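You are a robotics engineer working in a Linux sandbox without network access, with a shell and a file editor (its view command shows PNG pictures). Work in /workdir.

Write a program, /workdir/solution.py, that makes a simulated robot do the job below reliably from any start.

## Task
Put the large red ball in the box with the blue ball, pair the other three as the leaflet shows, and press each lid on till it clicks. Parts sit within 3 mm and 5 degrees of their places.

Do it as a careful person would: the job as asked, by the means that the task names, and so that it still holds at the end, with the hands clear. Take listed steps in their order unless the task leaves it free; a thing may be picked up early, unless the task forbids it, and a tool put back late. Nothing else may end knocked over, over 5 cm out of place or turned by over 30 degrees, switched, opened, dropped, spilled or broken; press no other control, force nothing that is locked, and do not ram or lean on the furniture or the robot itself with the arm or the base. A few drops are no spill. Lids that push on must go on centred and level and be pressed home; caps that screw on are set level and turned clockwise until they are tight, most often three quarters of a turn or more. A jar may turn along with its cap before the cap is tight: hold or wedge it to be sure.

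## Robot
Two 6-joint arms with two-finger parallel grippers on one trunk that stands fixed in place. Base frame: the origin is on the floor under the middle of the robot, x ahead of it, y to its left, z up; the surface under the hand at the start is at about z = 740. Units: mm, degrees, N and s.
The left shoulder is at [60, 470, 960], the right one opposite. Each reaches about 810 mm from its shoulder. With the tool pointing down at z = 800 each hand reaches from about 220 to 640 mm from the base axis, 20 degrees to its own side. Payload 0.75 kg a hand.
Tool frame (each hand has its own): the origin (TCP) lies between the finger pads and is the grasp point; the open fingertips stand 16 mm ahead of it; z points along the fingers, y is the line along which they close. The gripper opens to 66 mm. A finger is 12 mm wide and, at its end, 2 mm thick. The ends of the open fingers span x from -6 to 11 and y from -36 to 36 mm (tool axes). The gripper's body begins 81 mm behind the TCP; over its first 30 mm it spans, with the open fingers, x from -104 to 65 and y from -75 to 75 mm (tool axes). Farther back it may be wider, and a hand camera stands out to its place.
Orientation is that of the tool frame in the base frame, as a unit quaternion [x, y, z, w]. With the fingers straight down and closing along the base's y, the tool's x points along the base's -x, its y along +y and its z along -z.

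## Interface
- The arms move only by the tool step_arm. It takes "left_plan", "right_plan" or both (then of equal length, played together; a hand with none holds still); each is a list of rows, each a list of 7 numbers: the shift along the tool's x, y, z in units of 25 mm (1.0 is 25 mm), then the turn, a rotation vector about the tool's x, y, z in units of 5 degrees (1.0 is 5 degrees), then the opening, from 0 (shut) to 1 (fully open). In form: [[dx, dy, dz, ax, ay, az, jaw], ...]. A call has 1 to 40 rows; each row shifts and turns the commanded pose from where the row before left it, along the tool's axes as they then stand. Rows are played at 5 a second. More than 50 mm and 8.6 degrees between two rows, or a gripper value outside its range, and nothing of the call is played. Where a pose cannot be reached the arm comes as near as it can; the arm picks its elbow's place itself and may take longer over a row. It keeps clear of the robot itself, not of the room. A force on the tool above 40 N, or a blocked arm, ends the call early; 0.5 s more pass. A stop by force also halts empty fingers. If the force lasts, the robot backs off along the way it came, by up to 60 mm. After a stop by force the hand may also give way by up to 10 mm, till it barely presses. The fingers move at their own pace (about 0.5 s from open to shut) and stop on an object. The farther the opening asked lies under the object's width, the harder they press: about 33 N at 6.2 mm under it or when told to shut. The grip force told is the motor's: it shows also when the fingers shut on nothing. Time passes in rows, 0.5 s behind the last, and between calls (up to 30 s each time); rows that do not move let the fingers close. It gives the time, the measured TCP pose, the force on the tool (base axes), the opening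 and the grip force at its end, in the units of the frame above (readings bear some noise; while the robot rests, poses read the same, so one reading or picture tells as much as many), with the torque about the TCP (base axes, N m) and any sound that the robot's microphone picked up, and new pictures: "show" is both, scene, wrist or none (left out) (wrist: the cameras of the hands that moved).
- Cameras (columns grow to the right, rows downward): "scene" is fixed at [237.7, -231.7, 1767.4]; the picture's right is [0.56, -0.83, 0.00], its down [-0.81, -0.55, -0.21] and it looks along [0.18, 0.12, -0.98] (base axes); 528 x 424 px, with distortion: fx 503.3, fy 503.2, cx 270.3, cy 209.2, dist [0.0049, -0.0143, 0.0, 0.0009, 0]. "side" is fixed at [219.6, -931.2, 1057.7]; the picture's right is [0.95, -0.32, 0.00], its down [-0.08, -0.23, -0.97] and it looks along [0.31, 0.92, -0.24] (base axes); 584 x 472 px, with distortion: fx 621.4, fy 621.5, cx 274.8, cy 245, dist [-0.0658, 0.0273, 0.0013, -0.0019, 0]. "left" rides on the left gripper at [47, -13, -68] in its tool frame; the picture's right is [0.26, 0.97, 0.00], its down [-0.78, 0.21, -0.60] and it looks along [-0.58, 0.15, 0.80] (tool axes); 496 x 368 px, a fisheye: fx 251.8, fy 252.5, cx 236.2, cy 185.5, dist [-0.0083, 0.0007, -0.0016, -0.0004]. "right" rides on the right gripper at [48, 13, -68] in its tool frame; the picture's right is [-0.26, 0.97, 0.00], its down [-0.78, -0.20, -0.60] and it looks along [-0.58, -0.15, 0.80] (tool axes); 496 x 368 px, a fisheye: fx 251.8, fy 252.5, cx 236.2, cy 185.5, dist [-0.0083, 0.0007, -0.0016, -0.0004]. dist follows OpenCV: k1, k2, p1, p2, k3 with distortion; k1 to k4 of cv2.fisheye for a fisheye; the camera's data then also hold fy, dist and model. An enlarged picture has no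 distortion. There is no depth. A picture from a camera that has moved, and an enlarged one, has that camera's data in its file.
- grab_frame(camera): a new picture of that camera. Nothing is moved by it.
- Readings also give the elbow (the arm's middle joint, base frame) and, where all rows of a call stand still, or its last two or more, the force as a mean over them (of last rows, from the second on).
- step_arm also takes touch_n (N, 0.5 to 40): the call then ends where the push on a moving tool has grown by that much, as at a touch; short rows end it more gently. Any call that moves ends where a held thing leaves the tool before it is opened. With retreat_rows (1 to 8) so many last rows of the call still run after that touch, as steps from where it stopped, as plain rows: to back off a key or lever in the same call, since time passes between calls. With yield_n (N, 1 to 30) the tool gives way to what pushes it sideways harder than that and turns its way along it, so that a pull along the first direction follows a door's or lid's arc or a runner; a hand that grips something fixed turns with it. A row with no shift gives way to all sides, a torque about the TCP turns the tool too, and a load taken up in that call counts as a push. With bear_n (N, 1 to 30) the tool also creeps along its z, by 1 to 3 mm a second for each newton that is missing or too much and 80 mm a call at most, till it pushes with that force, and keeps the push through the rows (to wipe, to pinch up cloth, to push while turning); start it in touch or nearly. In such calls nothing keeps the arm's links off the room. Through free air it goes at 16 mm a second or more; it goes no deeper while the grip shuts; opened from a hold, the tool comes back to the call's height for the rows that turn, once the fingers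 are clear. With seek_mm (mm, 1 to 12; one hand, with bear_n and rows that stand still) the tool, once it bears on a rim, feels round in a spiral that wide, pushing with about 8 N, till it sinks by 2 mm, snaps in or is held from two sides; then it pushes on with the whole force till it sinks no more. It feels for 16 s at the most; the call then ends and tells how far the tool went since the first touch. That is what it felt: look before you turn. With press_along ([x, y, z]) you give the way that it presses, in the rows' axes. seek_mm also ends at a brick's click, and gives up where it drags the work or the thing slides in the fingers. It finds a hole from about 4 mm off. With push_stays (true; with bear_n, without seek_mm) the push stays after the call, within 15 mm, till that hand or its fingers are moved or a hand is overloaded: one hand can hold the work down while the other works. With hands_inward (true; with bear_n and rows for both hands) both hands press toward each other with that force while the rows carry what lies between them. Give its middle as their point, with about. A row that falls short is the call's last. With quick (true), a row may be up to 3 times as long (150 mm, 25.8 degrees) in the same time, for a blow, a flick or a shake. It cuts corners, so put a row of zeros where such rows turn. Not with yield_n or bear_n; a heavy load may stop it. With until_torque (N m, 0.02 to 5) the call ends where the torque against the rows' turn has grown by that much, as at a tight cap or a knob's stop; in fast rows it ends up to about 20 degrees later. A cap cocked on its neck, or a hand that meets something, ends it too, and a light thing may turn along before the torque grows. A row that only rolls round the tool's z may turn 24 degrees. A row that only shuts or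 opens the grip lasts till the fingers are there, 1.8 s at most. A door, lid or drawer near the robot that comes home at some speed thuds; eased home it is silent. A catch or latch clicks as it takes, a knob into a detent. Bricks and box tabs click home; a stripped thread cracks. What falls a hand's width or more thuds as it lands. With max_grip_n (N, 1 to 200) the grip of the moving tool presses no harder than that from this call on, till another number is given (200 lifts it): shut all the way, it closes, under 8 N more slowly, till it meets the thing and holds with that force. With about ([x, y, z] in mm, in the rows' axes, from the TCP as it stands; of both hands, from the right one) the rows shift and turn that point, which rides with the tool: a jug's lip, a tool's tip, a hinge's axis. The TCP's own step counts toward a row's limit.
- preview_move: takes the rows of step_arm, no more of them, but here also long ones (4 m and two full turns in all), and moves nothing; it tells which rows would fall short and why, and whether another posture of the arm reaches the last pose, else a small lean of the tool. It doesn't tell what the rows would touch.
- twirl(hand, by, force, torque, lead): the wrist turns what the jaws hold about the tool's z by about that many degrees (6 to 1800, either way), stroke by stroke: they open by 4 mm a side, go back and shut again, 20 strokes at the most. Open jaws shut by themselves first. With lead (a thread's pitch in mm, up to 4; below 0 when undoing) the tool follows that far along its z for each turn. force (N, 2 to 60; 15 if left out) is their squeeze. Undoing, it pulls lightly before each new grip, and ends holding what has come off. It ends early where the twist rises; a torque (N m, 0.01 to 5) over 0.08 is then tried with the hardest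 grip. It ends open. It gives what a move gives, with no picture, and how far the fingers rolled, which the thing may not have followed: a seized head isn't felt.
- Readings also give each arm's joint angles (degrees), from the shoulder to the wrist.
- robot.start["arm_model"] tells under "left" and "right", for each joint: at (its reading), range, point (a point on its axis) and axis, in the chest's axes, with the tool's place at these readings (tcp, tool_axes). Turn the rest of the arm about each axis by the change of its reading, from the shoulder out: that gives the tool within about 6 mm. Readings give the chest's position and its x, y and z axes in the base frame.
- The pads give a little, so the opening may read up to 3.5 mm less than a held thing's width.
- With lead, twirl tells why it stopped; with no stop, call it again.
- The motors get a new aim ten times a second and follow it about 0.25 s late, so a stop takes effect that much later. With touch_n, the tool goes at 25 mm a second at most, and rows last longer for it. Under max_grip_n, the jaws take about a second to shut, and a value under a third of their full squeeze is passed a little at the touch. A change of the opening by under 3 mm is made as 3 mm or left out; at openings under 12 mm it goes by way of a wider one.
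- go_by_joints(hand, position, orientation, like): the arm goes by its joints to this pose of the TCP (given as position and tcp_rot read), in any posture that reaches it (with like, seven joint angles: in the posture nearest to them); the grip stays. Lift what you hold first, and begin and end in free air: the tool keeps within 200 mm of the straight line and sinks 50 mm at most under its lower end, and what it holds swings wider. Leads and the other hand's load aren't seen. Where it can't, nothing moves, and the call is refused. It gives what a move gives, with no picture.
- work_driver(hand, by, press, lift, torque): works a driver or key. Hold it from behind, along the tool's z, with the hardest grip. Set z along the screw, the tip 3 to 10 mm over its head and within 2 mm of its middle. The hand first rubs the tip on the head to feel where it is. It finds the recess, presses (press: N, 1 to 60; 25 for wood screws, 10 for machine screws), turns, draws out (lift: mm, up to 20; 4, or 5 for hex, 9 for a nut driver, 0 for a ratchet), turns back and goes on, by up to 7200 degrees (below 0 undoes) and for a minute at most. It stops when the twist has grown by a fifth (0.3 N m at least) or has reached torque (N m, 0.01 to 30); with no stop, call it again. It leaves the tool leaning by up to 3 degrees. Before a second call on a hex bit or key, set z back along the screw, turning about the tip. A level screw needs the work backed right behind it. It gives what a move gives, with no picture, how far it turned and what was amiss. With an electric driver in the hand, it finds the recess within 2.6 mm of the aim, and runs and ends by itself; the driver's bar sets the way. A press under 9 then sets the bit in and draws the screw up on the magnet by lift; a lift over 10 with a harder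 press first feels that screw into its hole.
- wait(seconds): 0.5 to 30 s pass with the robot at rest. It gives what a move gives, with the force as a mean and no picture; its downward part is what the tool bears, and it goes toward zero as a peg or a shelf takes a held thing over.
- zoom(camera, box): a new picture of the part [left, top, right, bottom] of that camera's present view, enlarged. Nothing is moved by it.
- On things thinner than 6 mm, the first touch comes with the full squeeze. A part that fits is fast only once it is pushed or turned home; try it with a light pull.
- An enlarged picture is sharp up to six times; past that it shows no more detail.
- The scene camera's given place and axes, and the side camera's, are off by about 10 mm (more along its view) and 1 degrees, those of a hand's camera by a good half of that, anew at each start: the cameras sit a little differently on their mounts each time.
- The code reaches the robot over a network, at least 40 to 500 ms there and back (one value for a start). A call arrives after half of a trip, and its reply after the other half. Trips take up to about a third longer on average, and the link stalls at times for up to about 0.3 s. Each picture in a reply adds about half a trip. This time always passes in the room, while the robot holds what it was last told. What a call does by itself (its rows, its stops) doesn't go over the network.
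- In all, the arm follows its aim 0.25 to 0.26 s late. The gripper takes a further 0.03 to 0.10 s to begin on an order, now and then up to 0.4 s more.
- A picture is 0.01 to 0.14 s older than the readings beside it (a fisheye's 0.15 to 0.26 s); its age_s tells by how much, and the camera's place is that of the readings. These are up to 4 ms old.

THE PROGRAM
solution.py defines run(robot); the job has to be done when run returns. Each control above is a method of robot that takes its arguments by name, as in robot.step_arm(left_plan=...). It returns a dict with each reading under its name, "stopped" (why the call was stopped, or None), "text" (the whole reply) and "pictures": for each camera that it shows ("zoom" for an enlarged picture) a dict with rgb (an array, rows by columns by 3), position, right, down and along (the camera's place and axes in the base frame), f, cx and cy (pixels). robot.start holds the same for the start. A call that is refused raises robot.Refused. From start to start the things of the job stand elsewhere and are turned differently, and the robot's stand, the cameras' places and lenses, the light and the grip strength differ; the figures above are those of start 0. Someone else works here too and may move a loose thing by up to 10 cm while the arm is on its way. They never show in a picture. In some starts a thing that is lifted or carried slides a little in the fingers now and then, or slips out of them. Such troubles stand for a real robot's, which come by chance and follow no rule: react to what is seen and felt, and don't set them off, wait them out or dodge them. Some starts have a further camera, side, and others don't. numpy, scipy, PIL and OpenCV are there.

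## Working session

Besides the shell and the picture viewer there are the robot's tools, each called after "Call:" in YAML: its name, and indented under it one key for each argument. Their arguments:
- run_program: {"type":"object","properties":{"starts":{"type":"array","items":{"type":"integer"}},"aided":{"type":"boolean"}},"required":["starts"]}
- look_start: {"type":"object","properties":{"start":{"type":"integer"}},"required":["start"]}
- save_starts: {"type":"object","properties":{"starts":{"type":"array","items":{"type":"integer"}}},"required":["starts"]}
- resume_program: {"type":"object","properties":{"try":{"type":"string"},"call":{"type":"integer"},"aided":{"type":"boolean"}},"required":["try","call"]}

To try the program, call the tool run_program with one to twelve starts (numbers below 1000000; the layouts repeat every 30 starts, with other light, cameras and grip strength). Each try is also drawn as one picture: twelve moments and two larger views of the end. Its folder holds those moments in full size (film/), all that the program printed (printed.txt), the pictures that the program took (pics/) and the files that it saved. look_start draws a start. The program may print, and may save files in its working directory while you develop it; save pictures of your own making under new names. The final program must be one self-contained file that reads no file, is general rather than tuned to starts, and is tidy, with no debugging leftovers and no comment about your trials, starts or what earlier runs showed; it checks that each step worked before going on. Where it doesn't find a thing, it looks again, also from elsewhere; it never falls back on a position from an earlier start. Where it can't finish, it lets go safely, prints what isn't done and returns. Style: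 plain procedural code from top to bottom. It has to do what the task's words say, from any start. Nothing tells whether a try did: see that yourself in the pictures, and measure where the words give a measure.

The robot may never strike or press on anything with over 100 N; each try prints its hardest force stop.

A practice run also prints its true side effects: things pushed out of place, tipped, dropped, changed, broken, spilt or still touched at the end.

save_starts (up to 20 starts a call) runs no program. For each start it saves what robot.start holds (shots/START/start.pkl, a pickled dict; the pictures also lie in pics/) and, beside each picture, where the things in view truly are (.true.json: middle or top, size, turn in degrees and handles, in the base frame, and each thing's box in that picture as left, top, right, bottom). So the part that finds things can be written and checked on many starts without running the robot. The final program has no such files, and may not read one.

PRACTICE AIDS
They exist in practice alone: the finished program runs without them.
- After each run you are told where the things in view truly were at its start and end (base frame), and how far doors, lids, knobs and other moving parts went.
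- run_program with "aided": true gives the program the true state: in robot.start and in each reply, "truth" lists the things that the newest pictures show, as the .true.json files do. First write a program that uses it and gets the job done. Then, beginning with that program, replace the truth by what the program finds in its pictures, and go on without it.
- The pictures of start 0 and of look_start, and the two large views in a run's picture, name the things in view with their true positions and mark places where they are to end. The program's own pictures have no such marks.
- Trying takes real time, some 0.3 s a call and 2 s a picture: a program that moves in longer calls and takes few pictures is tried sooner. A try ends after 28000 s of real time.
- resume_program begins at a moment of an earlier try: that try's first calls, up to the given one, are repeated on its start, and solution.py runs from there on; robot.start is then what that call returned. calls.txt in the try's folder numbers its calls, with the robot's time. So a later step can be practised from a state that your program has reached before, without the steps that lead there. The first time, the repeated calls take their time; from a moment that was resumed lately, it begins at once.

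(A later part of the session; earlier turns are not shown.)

Call:
run_program:
  starts: [0,17,24]
  aided: true

```text
start 0: the program ran to its end; ended at 969 s after 431 calls; force stops 3, the hardest at 41 N; side effects: pair lid3 is still touched; picture: runs/016_start0/film.png
truly, at the start (base frame, mm): sample box middle [485.0, 30.0, 759.0], turned -90.0 degrees; large ball middle [502.0, 30.0, 763.0], turned -90.0 degrees; sample box middle [485.0, -50.0, 759.0], turned -90.0 degrees; large ball middle [502.0, -50.0, 763.0], turned -90.0 degrees; sample box middle [485.0, -130.0, 759.0], turned -90.0 degrees; large ball middle [502.0, -130.0, 763.0], turned -90.0 degrees; sample box middle [485.0, -210.0, 759.0], turned -90.0 degrees; large ball middle [502.0, -210.0, 763.0], turned -90.0 degrees; large ball middle [326.0, -252.0, 751.0], turned 107.0 degrees; large ball middle [266.0, -34.0, 751.0], turned -162.0 degrees; large ball middle [393.0, -124.0, 751.0], turned -92.0 degrees; large ball middle [416.0, 63.0, 759.0], turned 115.0 degrees; box lid middle [492.0, 176.0, 749.0], turned -94.0 degrees; box lid middle [320.0, -156.0, 749.0], turned -69.0 degrees; box lid middle [413.0, -344.0, 749.0], turned 77.0 degrees; box lid middle [529.0, -318.0, 749.0], turned 5.0 degrees
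truly, at the end (base frame, mm): sample box middle [485.0, 30.0, 759.0], turned -90.0 degrees; large ball middle [502.0, 30.0, 763.0], turned -90.0 degrees; sample box middle [411.0, -340.0, 751.0], turned 77.0 degrees; large ball middle [400.0, -332.0, 755.0], turned -50.0 degrees; sample box middle [478.0, -165.0, 778.0], turned 90.0 degrees; large ball middle [495.0, -171.0, 770.0], turned 94.0 degrees; sample box middle [485.0, -210.0, 759.0], turned -90.0 degrees; large ball middle [501.0, -212.0, 763.0], turned -90.0 degrees; large ball middle [325.0, -254.0, 751.0], turned 108.0 degrees; large ball middle [431.0, -339.0, 755.0], turned -78.0 degrees; large ball middle [461.0, -171.0, 770.0], turned 117.0 degrees; large ball middle [470.0, -211.0, 763.0], turned -141.0 degrees; box lid middle [492.0, 176.0, 749.0], turned -94.0 degrees; box lid middle [478.0, -177.0, 774.0], turned -90.0 degrees; box lid middle [411.0, -340.0, 764.0], turned 77.0 degrees; box lid middle [529.0, -318.0, 749.0], turned 5.0 degrees
Trying again: the white ball is not where it was
Trying again: the white ball is not where it was
Trying again: the white ball is not where it was
Trying again: the white ball is not where it was
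Trying again: the white ball is not where it was
Trying again: the white ball is not where it was
Trying again: the white ball is not where it was
Trying again: the pink ball is out of reach
Trying again: the pink ball is out of reach
Trying again: the pink ball is out of reach
Trying again: the pink ball is out of reach
Trying again: the pink ball is out of reach
Trying again: the pink ball is out of reach
Trying again: right arm: stopped in row 6 (right hand): the force on the tool passed its limit at 41 N (the re
Giving up: right arm: stopped in row 10 (right hand): the force on the tool passed its limit at 40 N (the read
The hands could not be drawn back: right arm: stopped in row 8 (right hand): the force on the tool passed its 
Not done: no lid has clicked on the box with the green ball.
Not done: the white ball is not in its place beside the orange one.
Not done: no lid has clicked on the box with the orange ball.
Not done: the pink ball is not in its place beside the black one.
Not done: no lid has clicked on the box with the black ball.

start 17: the program ran to its end; ended at 1130 s after 416 calls; force stops 2, the hardest at 42 N; side effects: pair lid2 is still touched; pair lid3 is still touched; picture: runs/016_start17/film.png
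truly, at the start (base frame, mm): sample box middle [485.0, 80.0, 759.0], turned -90.0 degrees; large ball middle [502.0, 80.0, 763.0], turned -90.0 degrees; sample box middle [485.0, 0.0, 759.0], turned -90.0 degrees; large ball middle [502.0, 0.0, 763.0], turned -90.0 degrees; sample box middle [485.0, -80.0, 759.0], turned -90.0 degrees; large ball middle [502.0, -80.0, 763.0], turned -90.0 degrees; sample box middle [485.0, -160.0, 759.0], turned -90.0 degrees; large ball middle [502.0, -160.0, 763.0], turned -90.0 degrees; large ball middle [591.0, -185.0, 751.0], turned -156.0 degrees; large ball middle [373.0, 221.0, 751.0], turned 133.0 degrees; large ball middle [302.0, 260.0, 751.0], turned 177.0 degrees; large ball middle [565.0, 75.0, 751.0], turned -48.0 degrees; box lid middle [578.0, -30.0, 749.0], turned -159.0 degrees; box lid middle [332.0, -74.0, 749.0], turned 12.0 degrees; box lid middle [379.0, -252.0, 749.0], turned 3.0 degrees; box lid middle [610.0, -321.0, 749.0], turned -110.0 degrees
truly, at the end (base frame, mm): sample box middle [485.0, 80.0, 759.0], turned -90.0 degrees; large ball middle [501.0, 74.0, 763.0], turned -90.0 degrees; sample box middle [485.0, 7.0, 763.0], turned -90.0 degrees; large ball middle [497.0, 1.0, 766.0], turned -19.0 degrees; sample box middle [415.0, -233.0, 751.0], turned -113.0 degrees; large ball middle [431.0, -235.0, 755.0], turned 19.0 degrees; sample box middle [495.0, -257.0, 752.0], turned -56.0 degrees; large ball middle [509.0, -255.0, 756.0], turned -46.0 degrees; large ball middle [469.0, 74.0, 763.0], turned 28.0 degrees; large ball middle [466.0, 1.0, 766.0], turned 80.0 degrees; large ball middle [405.0, -222.0, 755.0], turned 24.0 degrees; large ball middle [483.0, -272.0, 756.0], turned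 -166.0 degrees; box lid middle [578.0, -30.0, 749.0], turned -159.0 degrees; box lid middle [415.0, -233.0, 764.0], turned -113.0 degrees; box lid middle [379.0, -245.0, 784.0], turned 3.0 degrees; box lid middle [495.0, -257.0, 765.0], turned -57.0 degrees
Trying again: the white ball is not where it was
Trying again: a lid is not where it was
Giving up: right arm: stopped in row 17 (right hand): the force on the tool passed its limit at 40 N (the read
The hands could not be drawn back: right arm: stopped in row 10 (right hand): the force on the tool passed its
Not done: no lid has clicked on the box with the green ball.
Not done: the white ball is not in its place beside the orange one.
Not done: no lid has clicked on the box with the orange ball.

start 24: the program ran to its end; ended at 1205 s after 442 calls; force stops 0; side effects: none; picture: runs/016_start24/film.png
truly, at the start (base frame, mm): sample box middle [535.0, 180.0, 759.0], turned -90.0 degrees; large ball middle [552.0, 180.0, 763.0], turned -90.0 degrees; sample box middle [535.0, 100.0, 759.0], turned -90.0 degrees; large ball middle [552.0, 100.0, 763.0], turned -90.0 degrees; sample box middle [535.0, 20.0, 759.0], turned -90.0 degrees; large ball middle [552.0, 20.0, 763.0], turned -90.0 degrees; sample box middle [535.0, -60.0, 759.0], turned -90.0 degrees; large ball middle [552.0, -60.0, 763.0], turned -90.0 degrees; large ball middle [439.0, 170.0, 751.0], turned 7.0 degrees; large ball middle [411.0, 330.0, 751.0], turned -80.0 degrees; large ball middle [490.0, 265.0, 751.0], turned 56.0 degrees; large ball middle [481.0, 381.0, 751.0], turned -79.0 degrees; box lid middle [403.0, 15.0, 749.0], turned -72.0 degrees; box lid middle [421.0, -102.0, 749.0], turned -5.0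 degrees; box lid middle [715.0, -180.0, 749.0], turned 77.0 degrees; box lid middle [508.0, -198.0, 749.0], turned -93.0 degrees
truly, at the end (base frame, mm): sample box middle [535.0, 180.0, 759.0], turned -90.0 degrees; large ball middle [552.0, 180.0, 763.0], turned -90.0 degrees; sample box middle [535.0, 100.0, 759.0], turned -90.0 degrees; large ball middle [552.0, 100.0, 763.0], turned -90.0 degrees; sample box middle [535.0, 20.0, 759.0], turned -90.0 degrees; large ball middle [552.0, 20.0, 763.0], turned -90.0 degrees; sample box middle [535.0, -60.0, 759.0], turned -90.0 degrees; large ball middle [552.0, -60.0, 763.0], turned -90.0 degrees; large ball middle [436.0, 167.0, 751.0], turned 7.0 degrees; large ball middle [518.0, 99.0, 763.0], turned -52.0 degrees; large ball middle [517.0, 22.0, 763.0], turned 29.0 degrees; large ball middle [518.0, -59.0, 763.0], turned 63.0 degrees; box lid middle [535.0, 100.0, 773.0], turned -90.0 degrees; box lid middle [535.0, -60.0, 773.0], turned -90.0 degrees; box lid middle [715.0, -180.0, 749.0], turned 77.0 degrees; box lid middle [508.0, -198.0, 749.0], turned -93.0 degrees
Trying again: the white ball is not where it was
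Trying again: the white ball is not where it was
Trying again: the white ball is not where it was
Trying again: the white ball is not where it was
Trying again: the white ball is not where it was
Trying again: the white ball is not where it was
Trying again: the white ball is not where it was
Not done: no lid has clicked on the box with the blue ball.
Not done: the white ball is not in its place beside the orange one.
Not done: no lid has clicked on the box with the orange ball.
```

```bash
cd /workdir; grep -v "sight True" runs/016_start24/notes.txt | cut -c1-150 | awk 'NR<=62 || NR>=125'
```

```text
[19] CAL left [-8.4 -10. 0.1 -0.1 0.2 0.2 2.6 -2.5 2.7 0.1 -0. -1.1 0.2 -0. ]
[33] CAL right [16.7 -5.3 2. 0.3 0.6 -0.6 0.6 3.6 0.6 0.2 0.2 -0.8 -0. 0. ]
[34] SETUP [537.5 58.9] 0.30 {'blue': 2, 'green': 1, 'orange': 0, 'black': 3} [643. 133.]
[35] lid 0.62 [406. 13. 749.] [-1.2 1.8 -0.1 -0. -0. 0.9]
[35] lid 0.41 [426. -103. 749.] [2.3 2.2 -0.1 -0. 0. 2.3]
[35] lid 0.43 [513. -199. 749.] [-1.3 2.7 -0.1 -0. -0. -1.4]
[35] lid 0.38 [719. -180. 749.] [1.9 5. -0.1 -0. 0. 3.5]
[35] lid 0.41 [460. 512. 749.] [5.3 3.3 0. -0. -0. 13.1]
[35] lid 0.27 [804. -292. 750.] [3.8 -4. 0.1 0. -0. 1.5]
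[36] ball red 0.77 [491. 264. 755.] [0.7 -0.5 -6.8]
[36] SEEK red (([491., 263., 752.]), ([-30. , 244.6, -10.5]))
[36] PICK_BALL left red [491. 263. 748.] [0. 0.] q [-24. 53. 74. -2. 56. -27.]
[40] ball red 0.71 [491. 263. 752.] [0.8 -0.9 -3.6]
[43] ball red 0.52 [492. 262. 749.] [1.1 -0.2 -0.7]
[45] grip 20.30 32.70
[45] PUT_BALL left red 2 [523. 18. 771.] [4. -3.] q [-46. 64. 52. 11. 38. -28.]
[49] ball red 0.30 [520. 18. 785.] [0.2 0.1 1. ]
[50] settle 1 [-0.2 0.3 -0. 0.2 -0. -0.2]
[51] settle 1 [0.4 0.5 -0.6 0.3 -0.2 -0.2]
[52] ball red 0.29 [521. 19. 774.] [-0.3 -0. 0.9]
[56] lid 0.62 [406. 13. 749.] [-1.3 1.9 -0.1 -0. -0. 0.6]
[56] lid 0.44 [513. -199. 749.] [-1.3 2.5 -0.2 -0. -0. -2.2]
[56] lid 0.42 [426. -104. 749.] [2.1 2.3 -0.1 -0. 0. 2.6]
[56] lid 0.42 [719. -180. 749.] [1.6 5.1 -0.1 -0. 0. 4.3]
[56] lid 0.26 [795. -292. 749.] [-5.4 -4.3 -0. 0. -0. 1.1]
[57] ball red 0.73 [522. 19. 755.] [-0.5 -1.4 -1.4]
[57] SEEK red (([519., 20., 763.]), ([-1.6, 1.4, 0. ]))
[58] lid 0.61 [406. 13. 749.] [-1.3 1.7 -0.1 -0. -0. 0.6]
[58] lid 0.41 [426. -104. 749.] [2. 2.4 -0.1 -0. 0. 2.2]
[58] lid 0.44 [513. -200. 749.] [-1.3 2.5 -0.1 -0. -0. -2.5]
[58] lid 0.38 [719. -180. 749.] [1.8 4.5 -0.1 -0. 0. 2. ]
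[58] lid 0.28 [794. -292. 749.] [-6.4 -4.3 -0. 0. -0. 0.4]
[59] ball yellow 0.77 [411. 329. 755.] [-0.3 -0.7 -1.9]
[59] SEEK yellow (([411., 328., 752.]), ([-109.2, 229.3, -10.5]))
[59] PICK_BALL left yellow [411. 328. 748.] [0. 0.] q [-20. 40. 101. -3. 42. -23.]
[63] ball yellow 0.79 [411. 328. 752.] [0.9 -0.5 -3.2]
[66] ball yellow 0.65 [412. 328. 749.] [0.2 -0.5 0.7]
[68] grip 20.30 33.10
[68] PUT_BALL left yellow 1 [522. 100. 771.] [4. 2.] q [-47. 68. 44. 30. 67. -93.]
[72] ball yellow 0.36 [519. 100. 789.] [1.2 1. -0.6]
[77] settle 5 [0. -0.2 0.1 -0. -0.1 -0. ]
[80] settle 3 [-0.3 -0.5 -0.8 -0. 0.1 -0.1]
[81] ball yellow 0.29 [519. 97. 774.] [-0.1 0. 0.1]
[83] settle 2 [0.6 -0. -0.5 -0.3 -0. -0. ]
[83] settle 0 [0.6 -0. -0.5 -0.3 -0. -0. ]
[84] ball yellow 0.27 [521. 99. 775.] [-1.1 -0.5 0.7]
[88] lid 0.61 [406. 13. 749.] [-1.2 1.8 -0.1 -0. -0. 0.6]
[88] lid 0.40 [426. -104. 749.] [2.2 2.3 -0.1 -0. 0. 2.4]
[88] lid 0.43 [513. -199. 749.] [-1.2 2.8 -0.1 -0. -0. -2. ]
[88] lid 0.41 [719. -180. 749.] [1.8 4.9 -0.1 -0. 0. 3.6]
[88] lid 0.27 [802. -292. 750.] [2.1 -4. 0.1 0. 0. 0.9]
[89] ball yellow 0.80 [524. 96. 755.] [-1.8 -0.1 -0.3]
[89] SEEK yellow (([519., 98., 763.]), ([-0.9, -0.8, 0. ]))
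[90] lid 0.61 [406. 13. 749.] [-1.3 1.8 -0.1 -0. -0. 0.9]
[90] lid 0.41 [426. -104. 749.] [2.4 0.4 -0.1 -0. 0. 2. ]
[90] lid 0.48 [513. -200. 749.] [-1.3 2.4 -0.1 -0. -0. -2.4]
[90] lid 0.40 [719. -180. 749.] [1.8 5.2 -0.1 -0. 0. 4. ]
[90] lid 0.27 [800. -292. 749.] [0.3 -4.3 0.1 0. 0. 0.8]
[91] ball white 0.93 [441. 169. 755.] [-0.8 -0.1 -3.2]
[91] SEEK white (([440., 169., 752.]), ([-79.6, -10.1, -10.5]))
[91] PICK_BALL left white [440. 169. 748.] [0. 0.] q [-37. 54. 72. -3. 57. -39.]
[95] ball white 0.92 [440. 169. 752.] [1.5 -0.6 -2.2]
[181] ball white 0.73 [441. 166. 751.] [-0.6 0.4 0.6]
[183] grip 20.30 33.00
[183] PUT_BALL left white 0 [522. 180. 771.] [4. 2.] q [-41. 57. 67. 34. 55. -96.]
[187] ball white 0.20 [520. 177. 789.] [-0.2 0. -1.7]
[187] settle 0 [-0.7 -1.3 1.1 -0.1 0. -0.2]
[188] settle 1 [0.3 0.1 -0.3 0.1 0. 0. ]
[189] ball white 0.00 [521. 179. 775.] [3.1 -2.3 0.1]
[189] PRINT Trying again: the white ball is not where it was
[189] SET_DOWN left [442. 167. 747.] [-0. 0.] q [-37. 54. 71. -2. 57. -40.]
[193] moved set_down 747.00 [-0.5 0.3 -0.2 0.2 0.2 0.2] F [-0.3 0.7 1.6]
[193] settle 0 [-0.5 0.3 -0.2 0.2 0.2 0.2]
[197] lid 0.60 [406. 13. 749.] [-1.2 1.8 -0.1 -0. -0. 0.4]
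[197] lid 0.43 [426. -104. 749.] [2.2 2.6 -0.1 -0. 0. 2. ]
[197] lid 0.45 [513. -199. 749.] [-1.5 2.6 -0.2 -0. -0. -2.2]
[197] lid 0.38 [719. -180. 749.] [2. 4.5 -0.1 -0. 0. 2.7]
[197] lid 0.28 [802. -292. 750.] [2.2 -4. 0.1 0. 0. 0.8]
[198] ball white 0.92 [440. 168. 755.] [-0. -0.8 -3.2]
[198] SEEK white (([440., 167., 752.]), ([-80.1, -12. , -10.5]))
[198] PICK_BALL left white [440. 167. 748.] [0. 0.] q [-37. 54. 72. -3. 57. -40.]
[202] ball white 0.95 [440. 167. 752.] [1.1 -0.2 -2.4]
[205] ball white 0.77 [441. 167. 750.] [-0.6 -0.2 1.3]
[207] settle 2 [0.9 -0. 1.2 0.1 -0.1 0.2]
[208] ball white 0.71 [440. 166. 751.] [-0. 0.3 0.3]
[210] grip 20.30 33.00
[210] PUT_BALL left white 0 [522. 180. 771.] [4. 2.] q [-41. 57. 67. 34. 55. -96.]
[214] ball white 0.19 [519. 179. 787.] [0.4 0.3 -2.1]
[214] settle 0 [-1. 0.7 -0.3 0.2 0.2 0.2]
[217] settle 3 [0.4 -0.6 0.4 -0.1 -0. 0.1]
[218] ball white 0.00 [521. 178. 776.] [2.8 -2.9 1.3]
[218] PRINT Trying again: the white ball is not where it was
[218] SET_DOWN left [441. 166. 748.] [0. 0.] q [-37. 54. 71. -2. 57. -40.]
[222] moved set_down 748.00 [-1. -0.5 0.7 -0. -0. -0. ] F [-0.2 0. -0.1]
[222] settle 0 [-1. -0.5 0.7 -0. -0. -0. ]
[226] lid 0.61 [406. 13. 749.] [-1.2 1.8 -0.1 -0. -0. 0.5]
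[226] lid 0.43 [426. -104. 749.] [2.1 2.3 -0.1 -0. 0. 2.1]
[226] lid 0.46 [513. -199. 749.] [-1.4 2.6 -0.1 -0. -0. -2. ]
[226] lid 0.43 [719. -179. 749.] [1.6 5.3 -0.1 -0. 0. 4.3]
[226] lid 0.27 [804. -292. 750.] [3.8 -3.9 0.1 0. -0. 0.1]
[227] ball white 0.92 [439. 166. 755.] [-0.3 0. -3.2]
[227] SEEK white (([438., 166., 752.]), ([-81.6, -12.4, -10.5]))
[227] PICK_BALL left white [438. 166. 748.] [0. 0.] q [-37. 54. 72. -3. 56. -40.]
[231] ball white 0.92 [438. 166. 752.] [0.5 -0.1 -1.5]
[234] ball white 0.65 [439. 166. 751.] [-0.1 -0.4 0.6]
[236] grip 20.30 32.80
[236] PUT_BALL left white 0 [522. 180. 771.] [4. 2.] q [-41. 57. 67. 34. 55. -96.]
[240] ball white 0.15 [519. 178. 786.] [-0.7 -0.6 0.4]
[241] settle 1 [-0.6 0.2 -0.4 0.1 0.2 -0.2]
[244] settle 3 [-0.6 -0.4 -0.2 -0.2 0.2 -0. ]
[245] ball white 0.10 [521. 179. 775.] [0.2 -0.1 -0.2]
[245] PRINT Trying again: the white ball is not where it was
[245] SET_DOWN left [439. 165. 747.] [-0. -0.] q [-37. 54. 71. -3. 57. -40.]
[249] moved set_down 747.00 [-0.6 -0.2 0.1 0.1 -0. -0.2] F [-0.1 -0.4 -0.4]
[249] settle 0 [-0.6 -0.2 0.1 0.1 -0. -0.2]
[253] lid 0.60 [406. 13. 749.] [-1.2 1.8 -0.1 -0. -0. 0.5]
[253] lid 0.41 [426. -104. 749.] [2.2 2.4 -0.1 -0. 0. 2.1]
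[253] lid 0.44 [513. -199. 749.] [-1.4 2.6 -0.1 -0. -0. -2.3]
[253] lid 0.40 [719. -179. 749.] [1.4 5.2 -0.1 -0. 0. 4.4]
[253] lid 0.27 [794. -292. 749.] [-5.6 -4.3 -0. 0. -0. 1.3]
[254] ball white 0.92 [439. 165. 755.] [-1.1 0. -3.3]
[254] SEEK white (([438., 165., 752.]), ([-82.4, -13.6, -10.5]))
[254] PICK_BALL left white [438. 165. 748.] [0. 0.] q [-37. 54. 72. -3. 56. -40.]
[258] ball white 0.91 [438. 165. 752.] [1.2 0. -2. ]
[261] ball white 0.73 [439. 165. 750.] [-0.6 -0.3 1. ]
[262] settle 1 [0.4 0. 0.9 -0.1 -0. 0.2]
[263] ball white 0.68 [438. 165. 751.] [-0.1 0.1 0.3]
[265] grip 20.30 32.70
[265] PUT_BALL left white 0 [522. 180. 771.] [4. 2.] q [-41. 57. 67. 34. 55. -96.]
[269] ball white 0.17 [519. 179. 788.] [0.5 0.3 -1.7]
[270] settle 1 [-1.1 1. 0.1 0.2 0.3 0.2]
[272] settle 2 [0.1 0.1 0. 0.1 0. 0.1]
[273] ball white 0.00 [520. 178. 775.] [-3.3 3.7 -0.7]
[273] PRINT Trying again: the white ball is not where it was
[273] SET_DOWN left [439. 165. 748.] [0. -0.] q [-37. 54. 72. -3. 57. -40.]
[277] moved set_down 748.00 [-0.5 -0.4 1.4 -0.1 0.1 0.1] F [-0.7 -0.1 0.3]
[278] settle 1 [-0. 0.5 0.2 0.1 -0. 0.1]
[282] lid 0.61 [406. 13. 749.] [-1.3 1.8 -0.1 -0. -0. 0.6]
[282] lid 0.41 [426. -104. 749.] [2.5 0.4 -0.1 -0. 0. 1.8]
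[282] lid 0.45 [513. -200. 749.] [-1.4 2.3 -0.2 0. -0. -2.1]
[282] lid 0.42 [719. -180. 749.] [1.6 5.2 -0.1 -0. 0. 3.6]
[282] lid 0.27 [803. -292. 750.] [2.9 -4.1 0.1 0. -0. 0. ]
[283] ball white 0.92 [439. 165. 755.] [-1.1 0.1 -3.3]
[283] SEEK white (([437., 165., 752.]), ([-82.4, -13.6, -10.5]))
[284] lid 0.62 [406. 13. 749.] [-1.2 1.8 -0.1 -0. -0. 0.8]
[284] lid 0.42 [426. -104. 749.] [2.4 0.4 -0.1 -0. 0. 1.8]
[284] lid 0.42 [512. -200. 749.] [-1.6 2.2 -0.2 0. -0. -1.6]
[284] lid 0.40 [719. -180. 749.] [1.7 5.1 -0.1 -0. 0. 3.2]
[284] lid 0.27 [796. -292. 749.] [-4.4 -4.3 0. -0. -0. 1.4]
[285] ball pink 0.88 [482. 380. 755.] [-1.8 -0.1 -0.5]
[285] SEEK pink (([481., 380., 752.]), ([-39.9, 441.2, -10.5]))
[285] PICK_BALL left pink [481. 380. 748.] [0. 0.] q [-11. 47. 87. -3. 49. -13.]
[289] ball pink 0.96 [481. 380. 752.] [1. 0.1 -3.5]
[292] ball pink 0.78 [482. 380. 749.] [-1.2 -0.2 1.7]
[294] grip 20.30 33.30
[294] PUT_BALL left pink 3 [523. -63. 773.] [5. -4.] q [-51. 74. 36. 14. 37. 151.]
[299] ball pink 0.43 [521. -62. 788.] [0.4 -0.4 -0.8]
[299] settle 0 [-0.4 -0.8 -0.9 -0.2 -0. 0. ]
[301] settle 2 [-0.3 0.5 -0.5 0. 0. 0. ]
[302] ball pink 0.41 [521. -61. 776.] [-0. 0.1 1.4]
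[307] lid 0.62 [406. 13. 749.] [-1.3 1.9 -0. -0. -0. 0.5]
[307] lid 0.42 [426. -104. 749.] [2.3 0.3 -0.1 -0. 0. 2.4]
[307] lid 0.46 [512. -199. 749.] [-1.6 2.6 -0.1 -0. -0. -2.3]
[307] lid 0.40 [719. -180. 749.] [1.9 5.3 -0.1 -0. 0. 4.2]
[307] lid 0.42 [454. 509. 749.] [6.3 4.1 0. -0. -0. 12.7]
[307] lid 0.28 [803. -292. 750.] [3.4 -3.9 0.1 0. -0. 0.9]
[308] ball pink 0.83 [526. -66. 755.] [-2.3 1.3 -3.1]
[308] SEEK pink (([521., -61., 763.]), ([-0.5, 0.5, 0. ]))
[309] lid 0.61 [406. 13. 749.] [-1.2 1.9 -0.1 -0. -0. 0.7]
[309] lid 0.41 [426. -103. 749.] [2.3 2.4 -0.1 -0. 0. 2.2]
[309] lid 0.43 [513. -199. 749.] [-1.4 2.9 -0.1 -0. -0. -2.5]
[309] lid 0.41 [719. -181. 749.] [1.7 4.1 -0.1 -0. 0. 2.6]
[309] lid 0.40 [454. 508. 749.] [5.1 3.5 -0. -0. -0. 11.9]
[309] lid 0.29 [804. -292. 750.] [4.2 -3.9 0.1 0. -0. 0.5]
[314] lid 0.47 [405. 12. 748.] [2.2 3.1 -1.8 -0. -0. 0.5]
[314] lid 0.69 [425. -106. 749.] [-5.8 0.6 -0.1 0. -0. 1. ]
[320] lid 0.48 [515. -199. 748.] [-3.5 -0.9 -1.1 -0. -0. -2.5]
[320] lid 0.74 [427. -102. 748.] [-8.5 0.5 -0.9 0. 0.1 0.5]
[320] lid 0.24 [267. -127. 750.] [-1.4 -5.1 0.1 0. 0. -0.5]
[322] lid 0.92 [425. -104. 749.] [2.4 -0.6 -0.6 0. 0. 0.7]
[322] lid 0.53 [406. 14. 749.] [1.2 -2.2 -0.8 0. 0. 0.1]
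[324] lid 0.48 [513. -201. 749.] [3.5 -2.6 -0.2 0. -0. -2.7]
[324] lid 0.57 [425. -103. 748.] [0.4 3.7 -1.7 -0. 0. 6.6]
[324] lid 0.50 [720. -182. 749.] [6.8 11.1 0. 0. -0. 27.9]
[325] LIDS [406. 13. 749. 19.] [425. -106. 749. 85.]
[325] PICK_LID left [406. 13. 749.] [2. 1.] q [-56. 67. 46. 10. 66. 97.]
[329] lid 0.98 [406. 13. 749.] [-0.5 -0.3 -0.1 -0. 0. -0.3]
[332] lid 0.95 [405. 13. 750.] [-0.4 0.2 0.9 0.1 0.2 -0.1]
[332] settle 0 [-0.1 -0.3 0.1 0. -0.3 -0. ]
[334] grip 47.20 33.00
[335] lid 0.94 [406. 13. 774.] [0.6 -0. 1. -0. 0.4 0.1]
[335] PUT_LID left 1 [537. 99. 770.] [2. 0.] q [-39. 67. 41. 6. 64. 134.]
[339] lid 0.49 [536. 99. 789.] [-0.2 -0.1 0.4 -0.3 2.2 0.4]
[340] settle 1 [0. -0. -0.5 -0.1 0. 0. ]
[341] lid 0.37 [537. 99. 781.] [0.2 0.1 -0.9 0.5 -1.9 -0.2]
[351] settle 10 [-1.1 0.4 -0.5 0.1 0.4 0.1]
[352] lid 0.40 [536. 99. 782.] [0. 0. -0. 0.4 0.1 -0.1]
[360] settle 8 [-0.5 0.1 1. 0. 0.1 0.1]
[361] lid 0.39 [537. 99. 784.] [0. -0. -0. 0.1 -0. 0.1]
[362] moved put_lid 769.00 [0.5 -0.4 1.6 -0.2 -0.2 0.1] F [1.5 -0.9 0.3]
[364] PRESS 1
[367] lid 0.41 [538. 98. 771.] [0.8 -0.4 -0.2 -0.3 0.7 0.3]
[370] settle 2 [-0.1 0.8 0.2 0.2 -0. -0.1]
[371] TEXT ['heard: snap']
[371] moved press_lid 782.00 [0.2 0.2 3.3 0. -0.1 -0.1] F [-2.2 2.3 0.1]
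[372] push 8 [-1.6 1.2 13. ] [-0.2 0.1 1.7]
[376] lid 0.41 [426. -104. 749.] [2.2 2.3 -0.1 -0. 0. 2.3]
[376] lid 0.46 [513. -199. 749.] [-1.3 2.6 -0.1 -0. -0. -1.7]
[376] lid 0.40 [719. -179. 749.] [1.7 5.3 -0.1 -0. 0. 4.2]
[376] lid 0.43 [456. 511. 749.] [5.8 4.3 0. -0. -0. 12.6]
[376] lid 0.27 [802. -292. 749.] [2. -3.8 0.1 0. -0. 0.7]
[381] lid 0.67 [425. -105. 749.] [-5.4 0.1 -0.2 0. -0. 0.9]
[387] lid 0.46 [514. -199. 748.] [-3.7 -1.2 -1.1 -0. -0. -2.8]
[387] lid 0.74 [427. -102. 749.] [-8.6 0.5 -0.9 0. 0.1 0.3]
[387] lid 0.23 [267. -126. 750.] [-1.6 -5.2 0.1 0. 0. -0.3]
[389] lid 0.94 [425. -104. 749.] [0.4 -0.9 -0.4 0. 0. 0.8]
[391] lid 0.49 [513. -200. 749.] [3.4 -2.4 -0.2 0. -0. -2.6]
[391] lid 0.61 [424. -103. 748.] [0.7 0.2 -1.6 0. -0. -5.2]
[391] lid 0.53 [721. -182. 749.] [6.4 11.6 -0.1 -0. -0. 27.6]
[392] LIDS [425. -105. 749. 85.]
[392] PICK_LID right [425. -105. 749.] [0. 4.] q [40. 49. 85. 28. 29. -67.]
[396] lid 0.75 [425. -104. 749.] [1.8 0.5 -0.3 -0.1 -0.7 -0.3]
[399] lid 0.67 [425. -103. 749.] [0.3 -0. 0.3 0.1 0.5 0. ]
[399] settle 0 [1.3 0.7 0.5 0.6 -0.4 0.1]
[401] grip 47.20 33.20
[402] lid 0.66 [426. -104. 773.] [-0.6 -0.1 -0.3 0.3 0.6 -0.1]
[402] PUT_LID right 3 [539. -61. 772.] [4. -0.] q [47. 67. 43. -21. 52. 56.]
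[406] lid 0.51 [539. -63. 787.] [0.4 -0.3 -0.5 0.3 -0.4 0.8]
[410] settle 4 [-0.2 0.1 -1.1 -0. 0.1 -0.2]
[411] lid 0.54 [538. -60. 782.] [-0.3 0.1 0.2 0.2 0.1 -0.2]
[412] moved put_lid 771.00 [0.7 0.9 2.2 0.2 -0.2 0.2] F [0.6 -0.1 1.9]
[414] PRESS 3
[417] lid 0.33 [537. -60. 769.] [-0.8 1.4 -2.2 -0.3 1.4 -0.3]
[420] settle 2 [-0.6 0. -0.5 -0.1 0.1 -0. ]
[421] TEXT ['heard: snap']
[421] moved press_lid 782.00 [0.7 0.4 4.4 0.2 -0.2 -0. ] F [-2.1 -2.3 0.7]
[422] push 8 [-0.2 -0.2 12.4] [0.6 0.8 1. ]
[426] lid 0.46 [513. -199. 749.] [-1.3 2.6 -0.1 -0. -0. -1.8]
[426] lid 0.40 [719. -179. 749.] [1.5 5.3 -0.1 -0. 0. 4.6]
[426] lid 0.41 [455. 511. 749.] [5.4 5.1 -0. -0. -0. 13. ]
[426] lid 0.26 [802. -292. 749.] [1.7 -4.1 0.1 0. -0. 1.3]
[437] lid 0.47 [513. -200. 749.] [-3. -2.1 -0.7 -0. -0. -2.6]
[437] lid 0.22 [267. -132. 749.] [4.2 -5.4 0.1 0. 0. -0.6]
[441] lid 0.49 [513. -200. 749.] [2.9 -2.5 -0.4 0. -0. -2.6]
[441] lid 0.53 [720. -182. 749.] [5.9 10.7 -0. -0. -0. 27.7]
[442] LIDS
[442] PRINT Not done: no lid has clicked on the box with the blue ball.
[442] PRINT Not done: the white ball is not in its place beside the orange one.
[442] PRINT Not done: no lid has clicked on the box with the orange ball.
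[442] cpu 72.20
```

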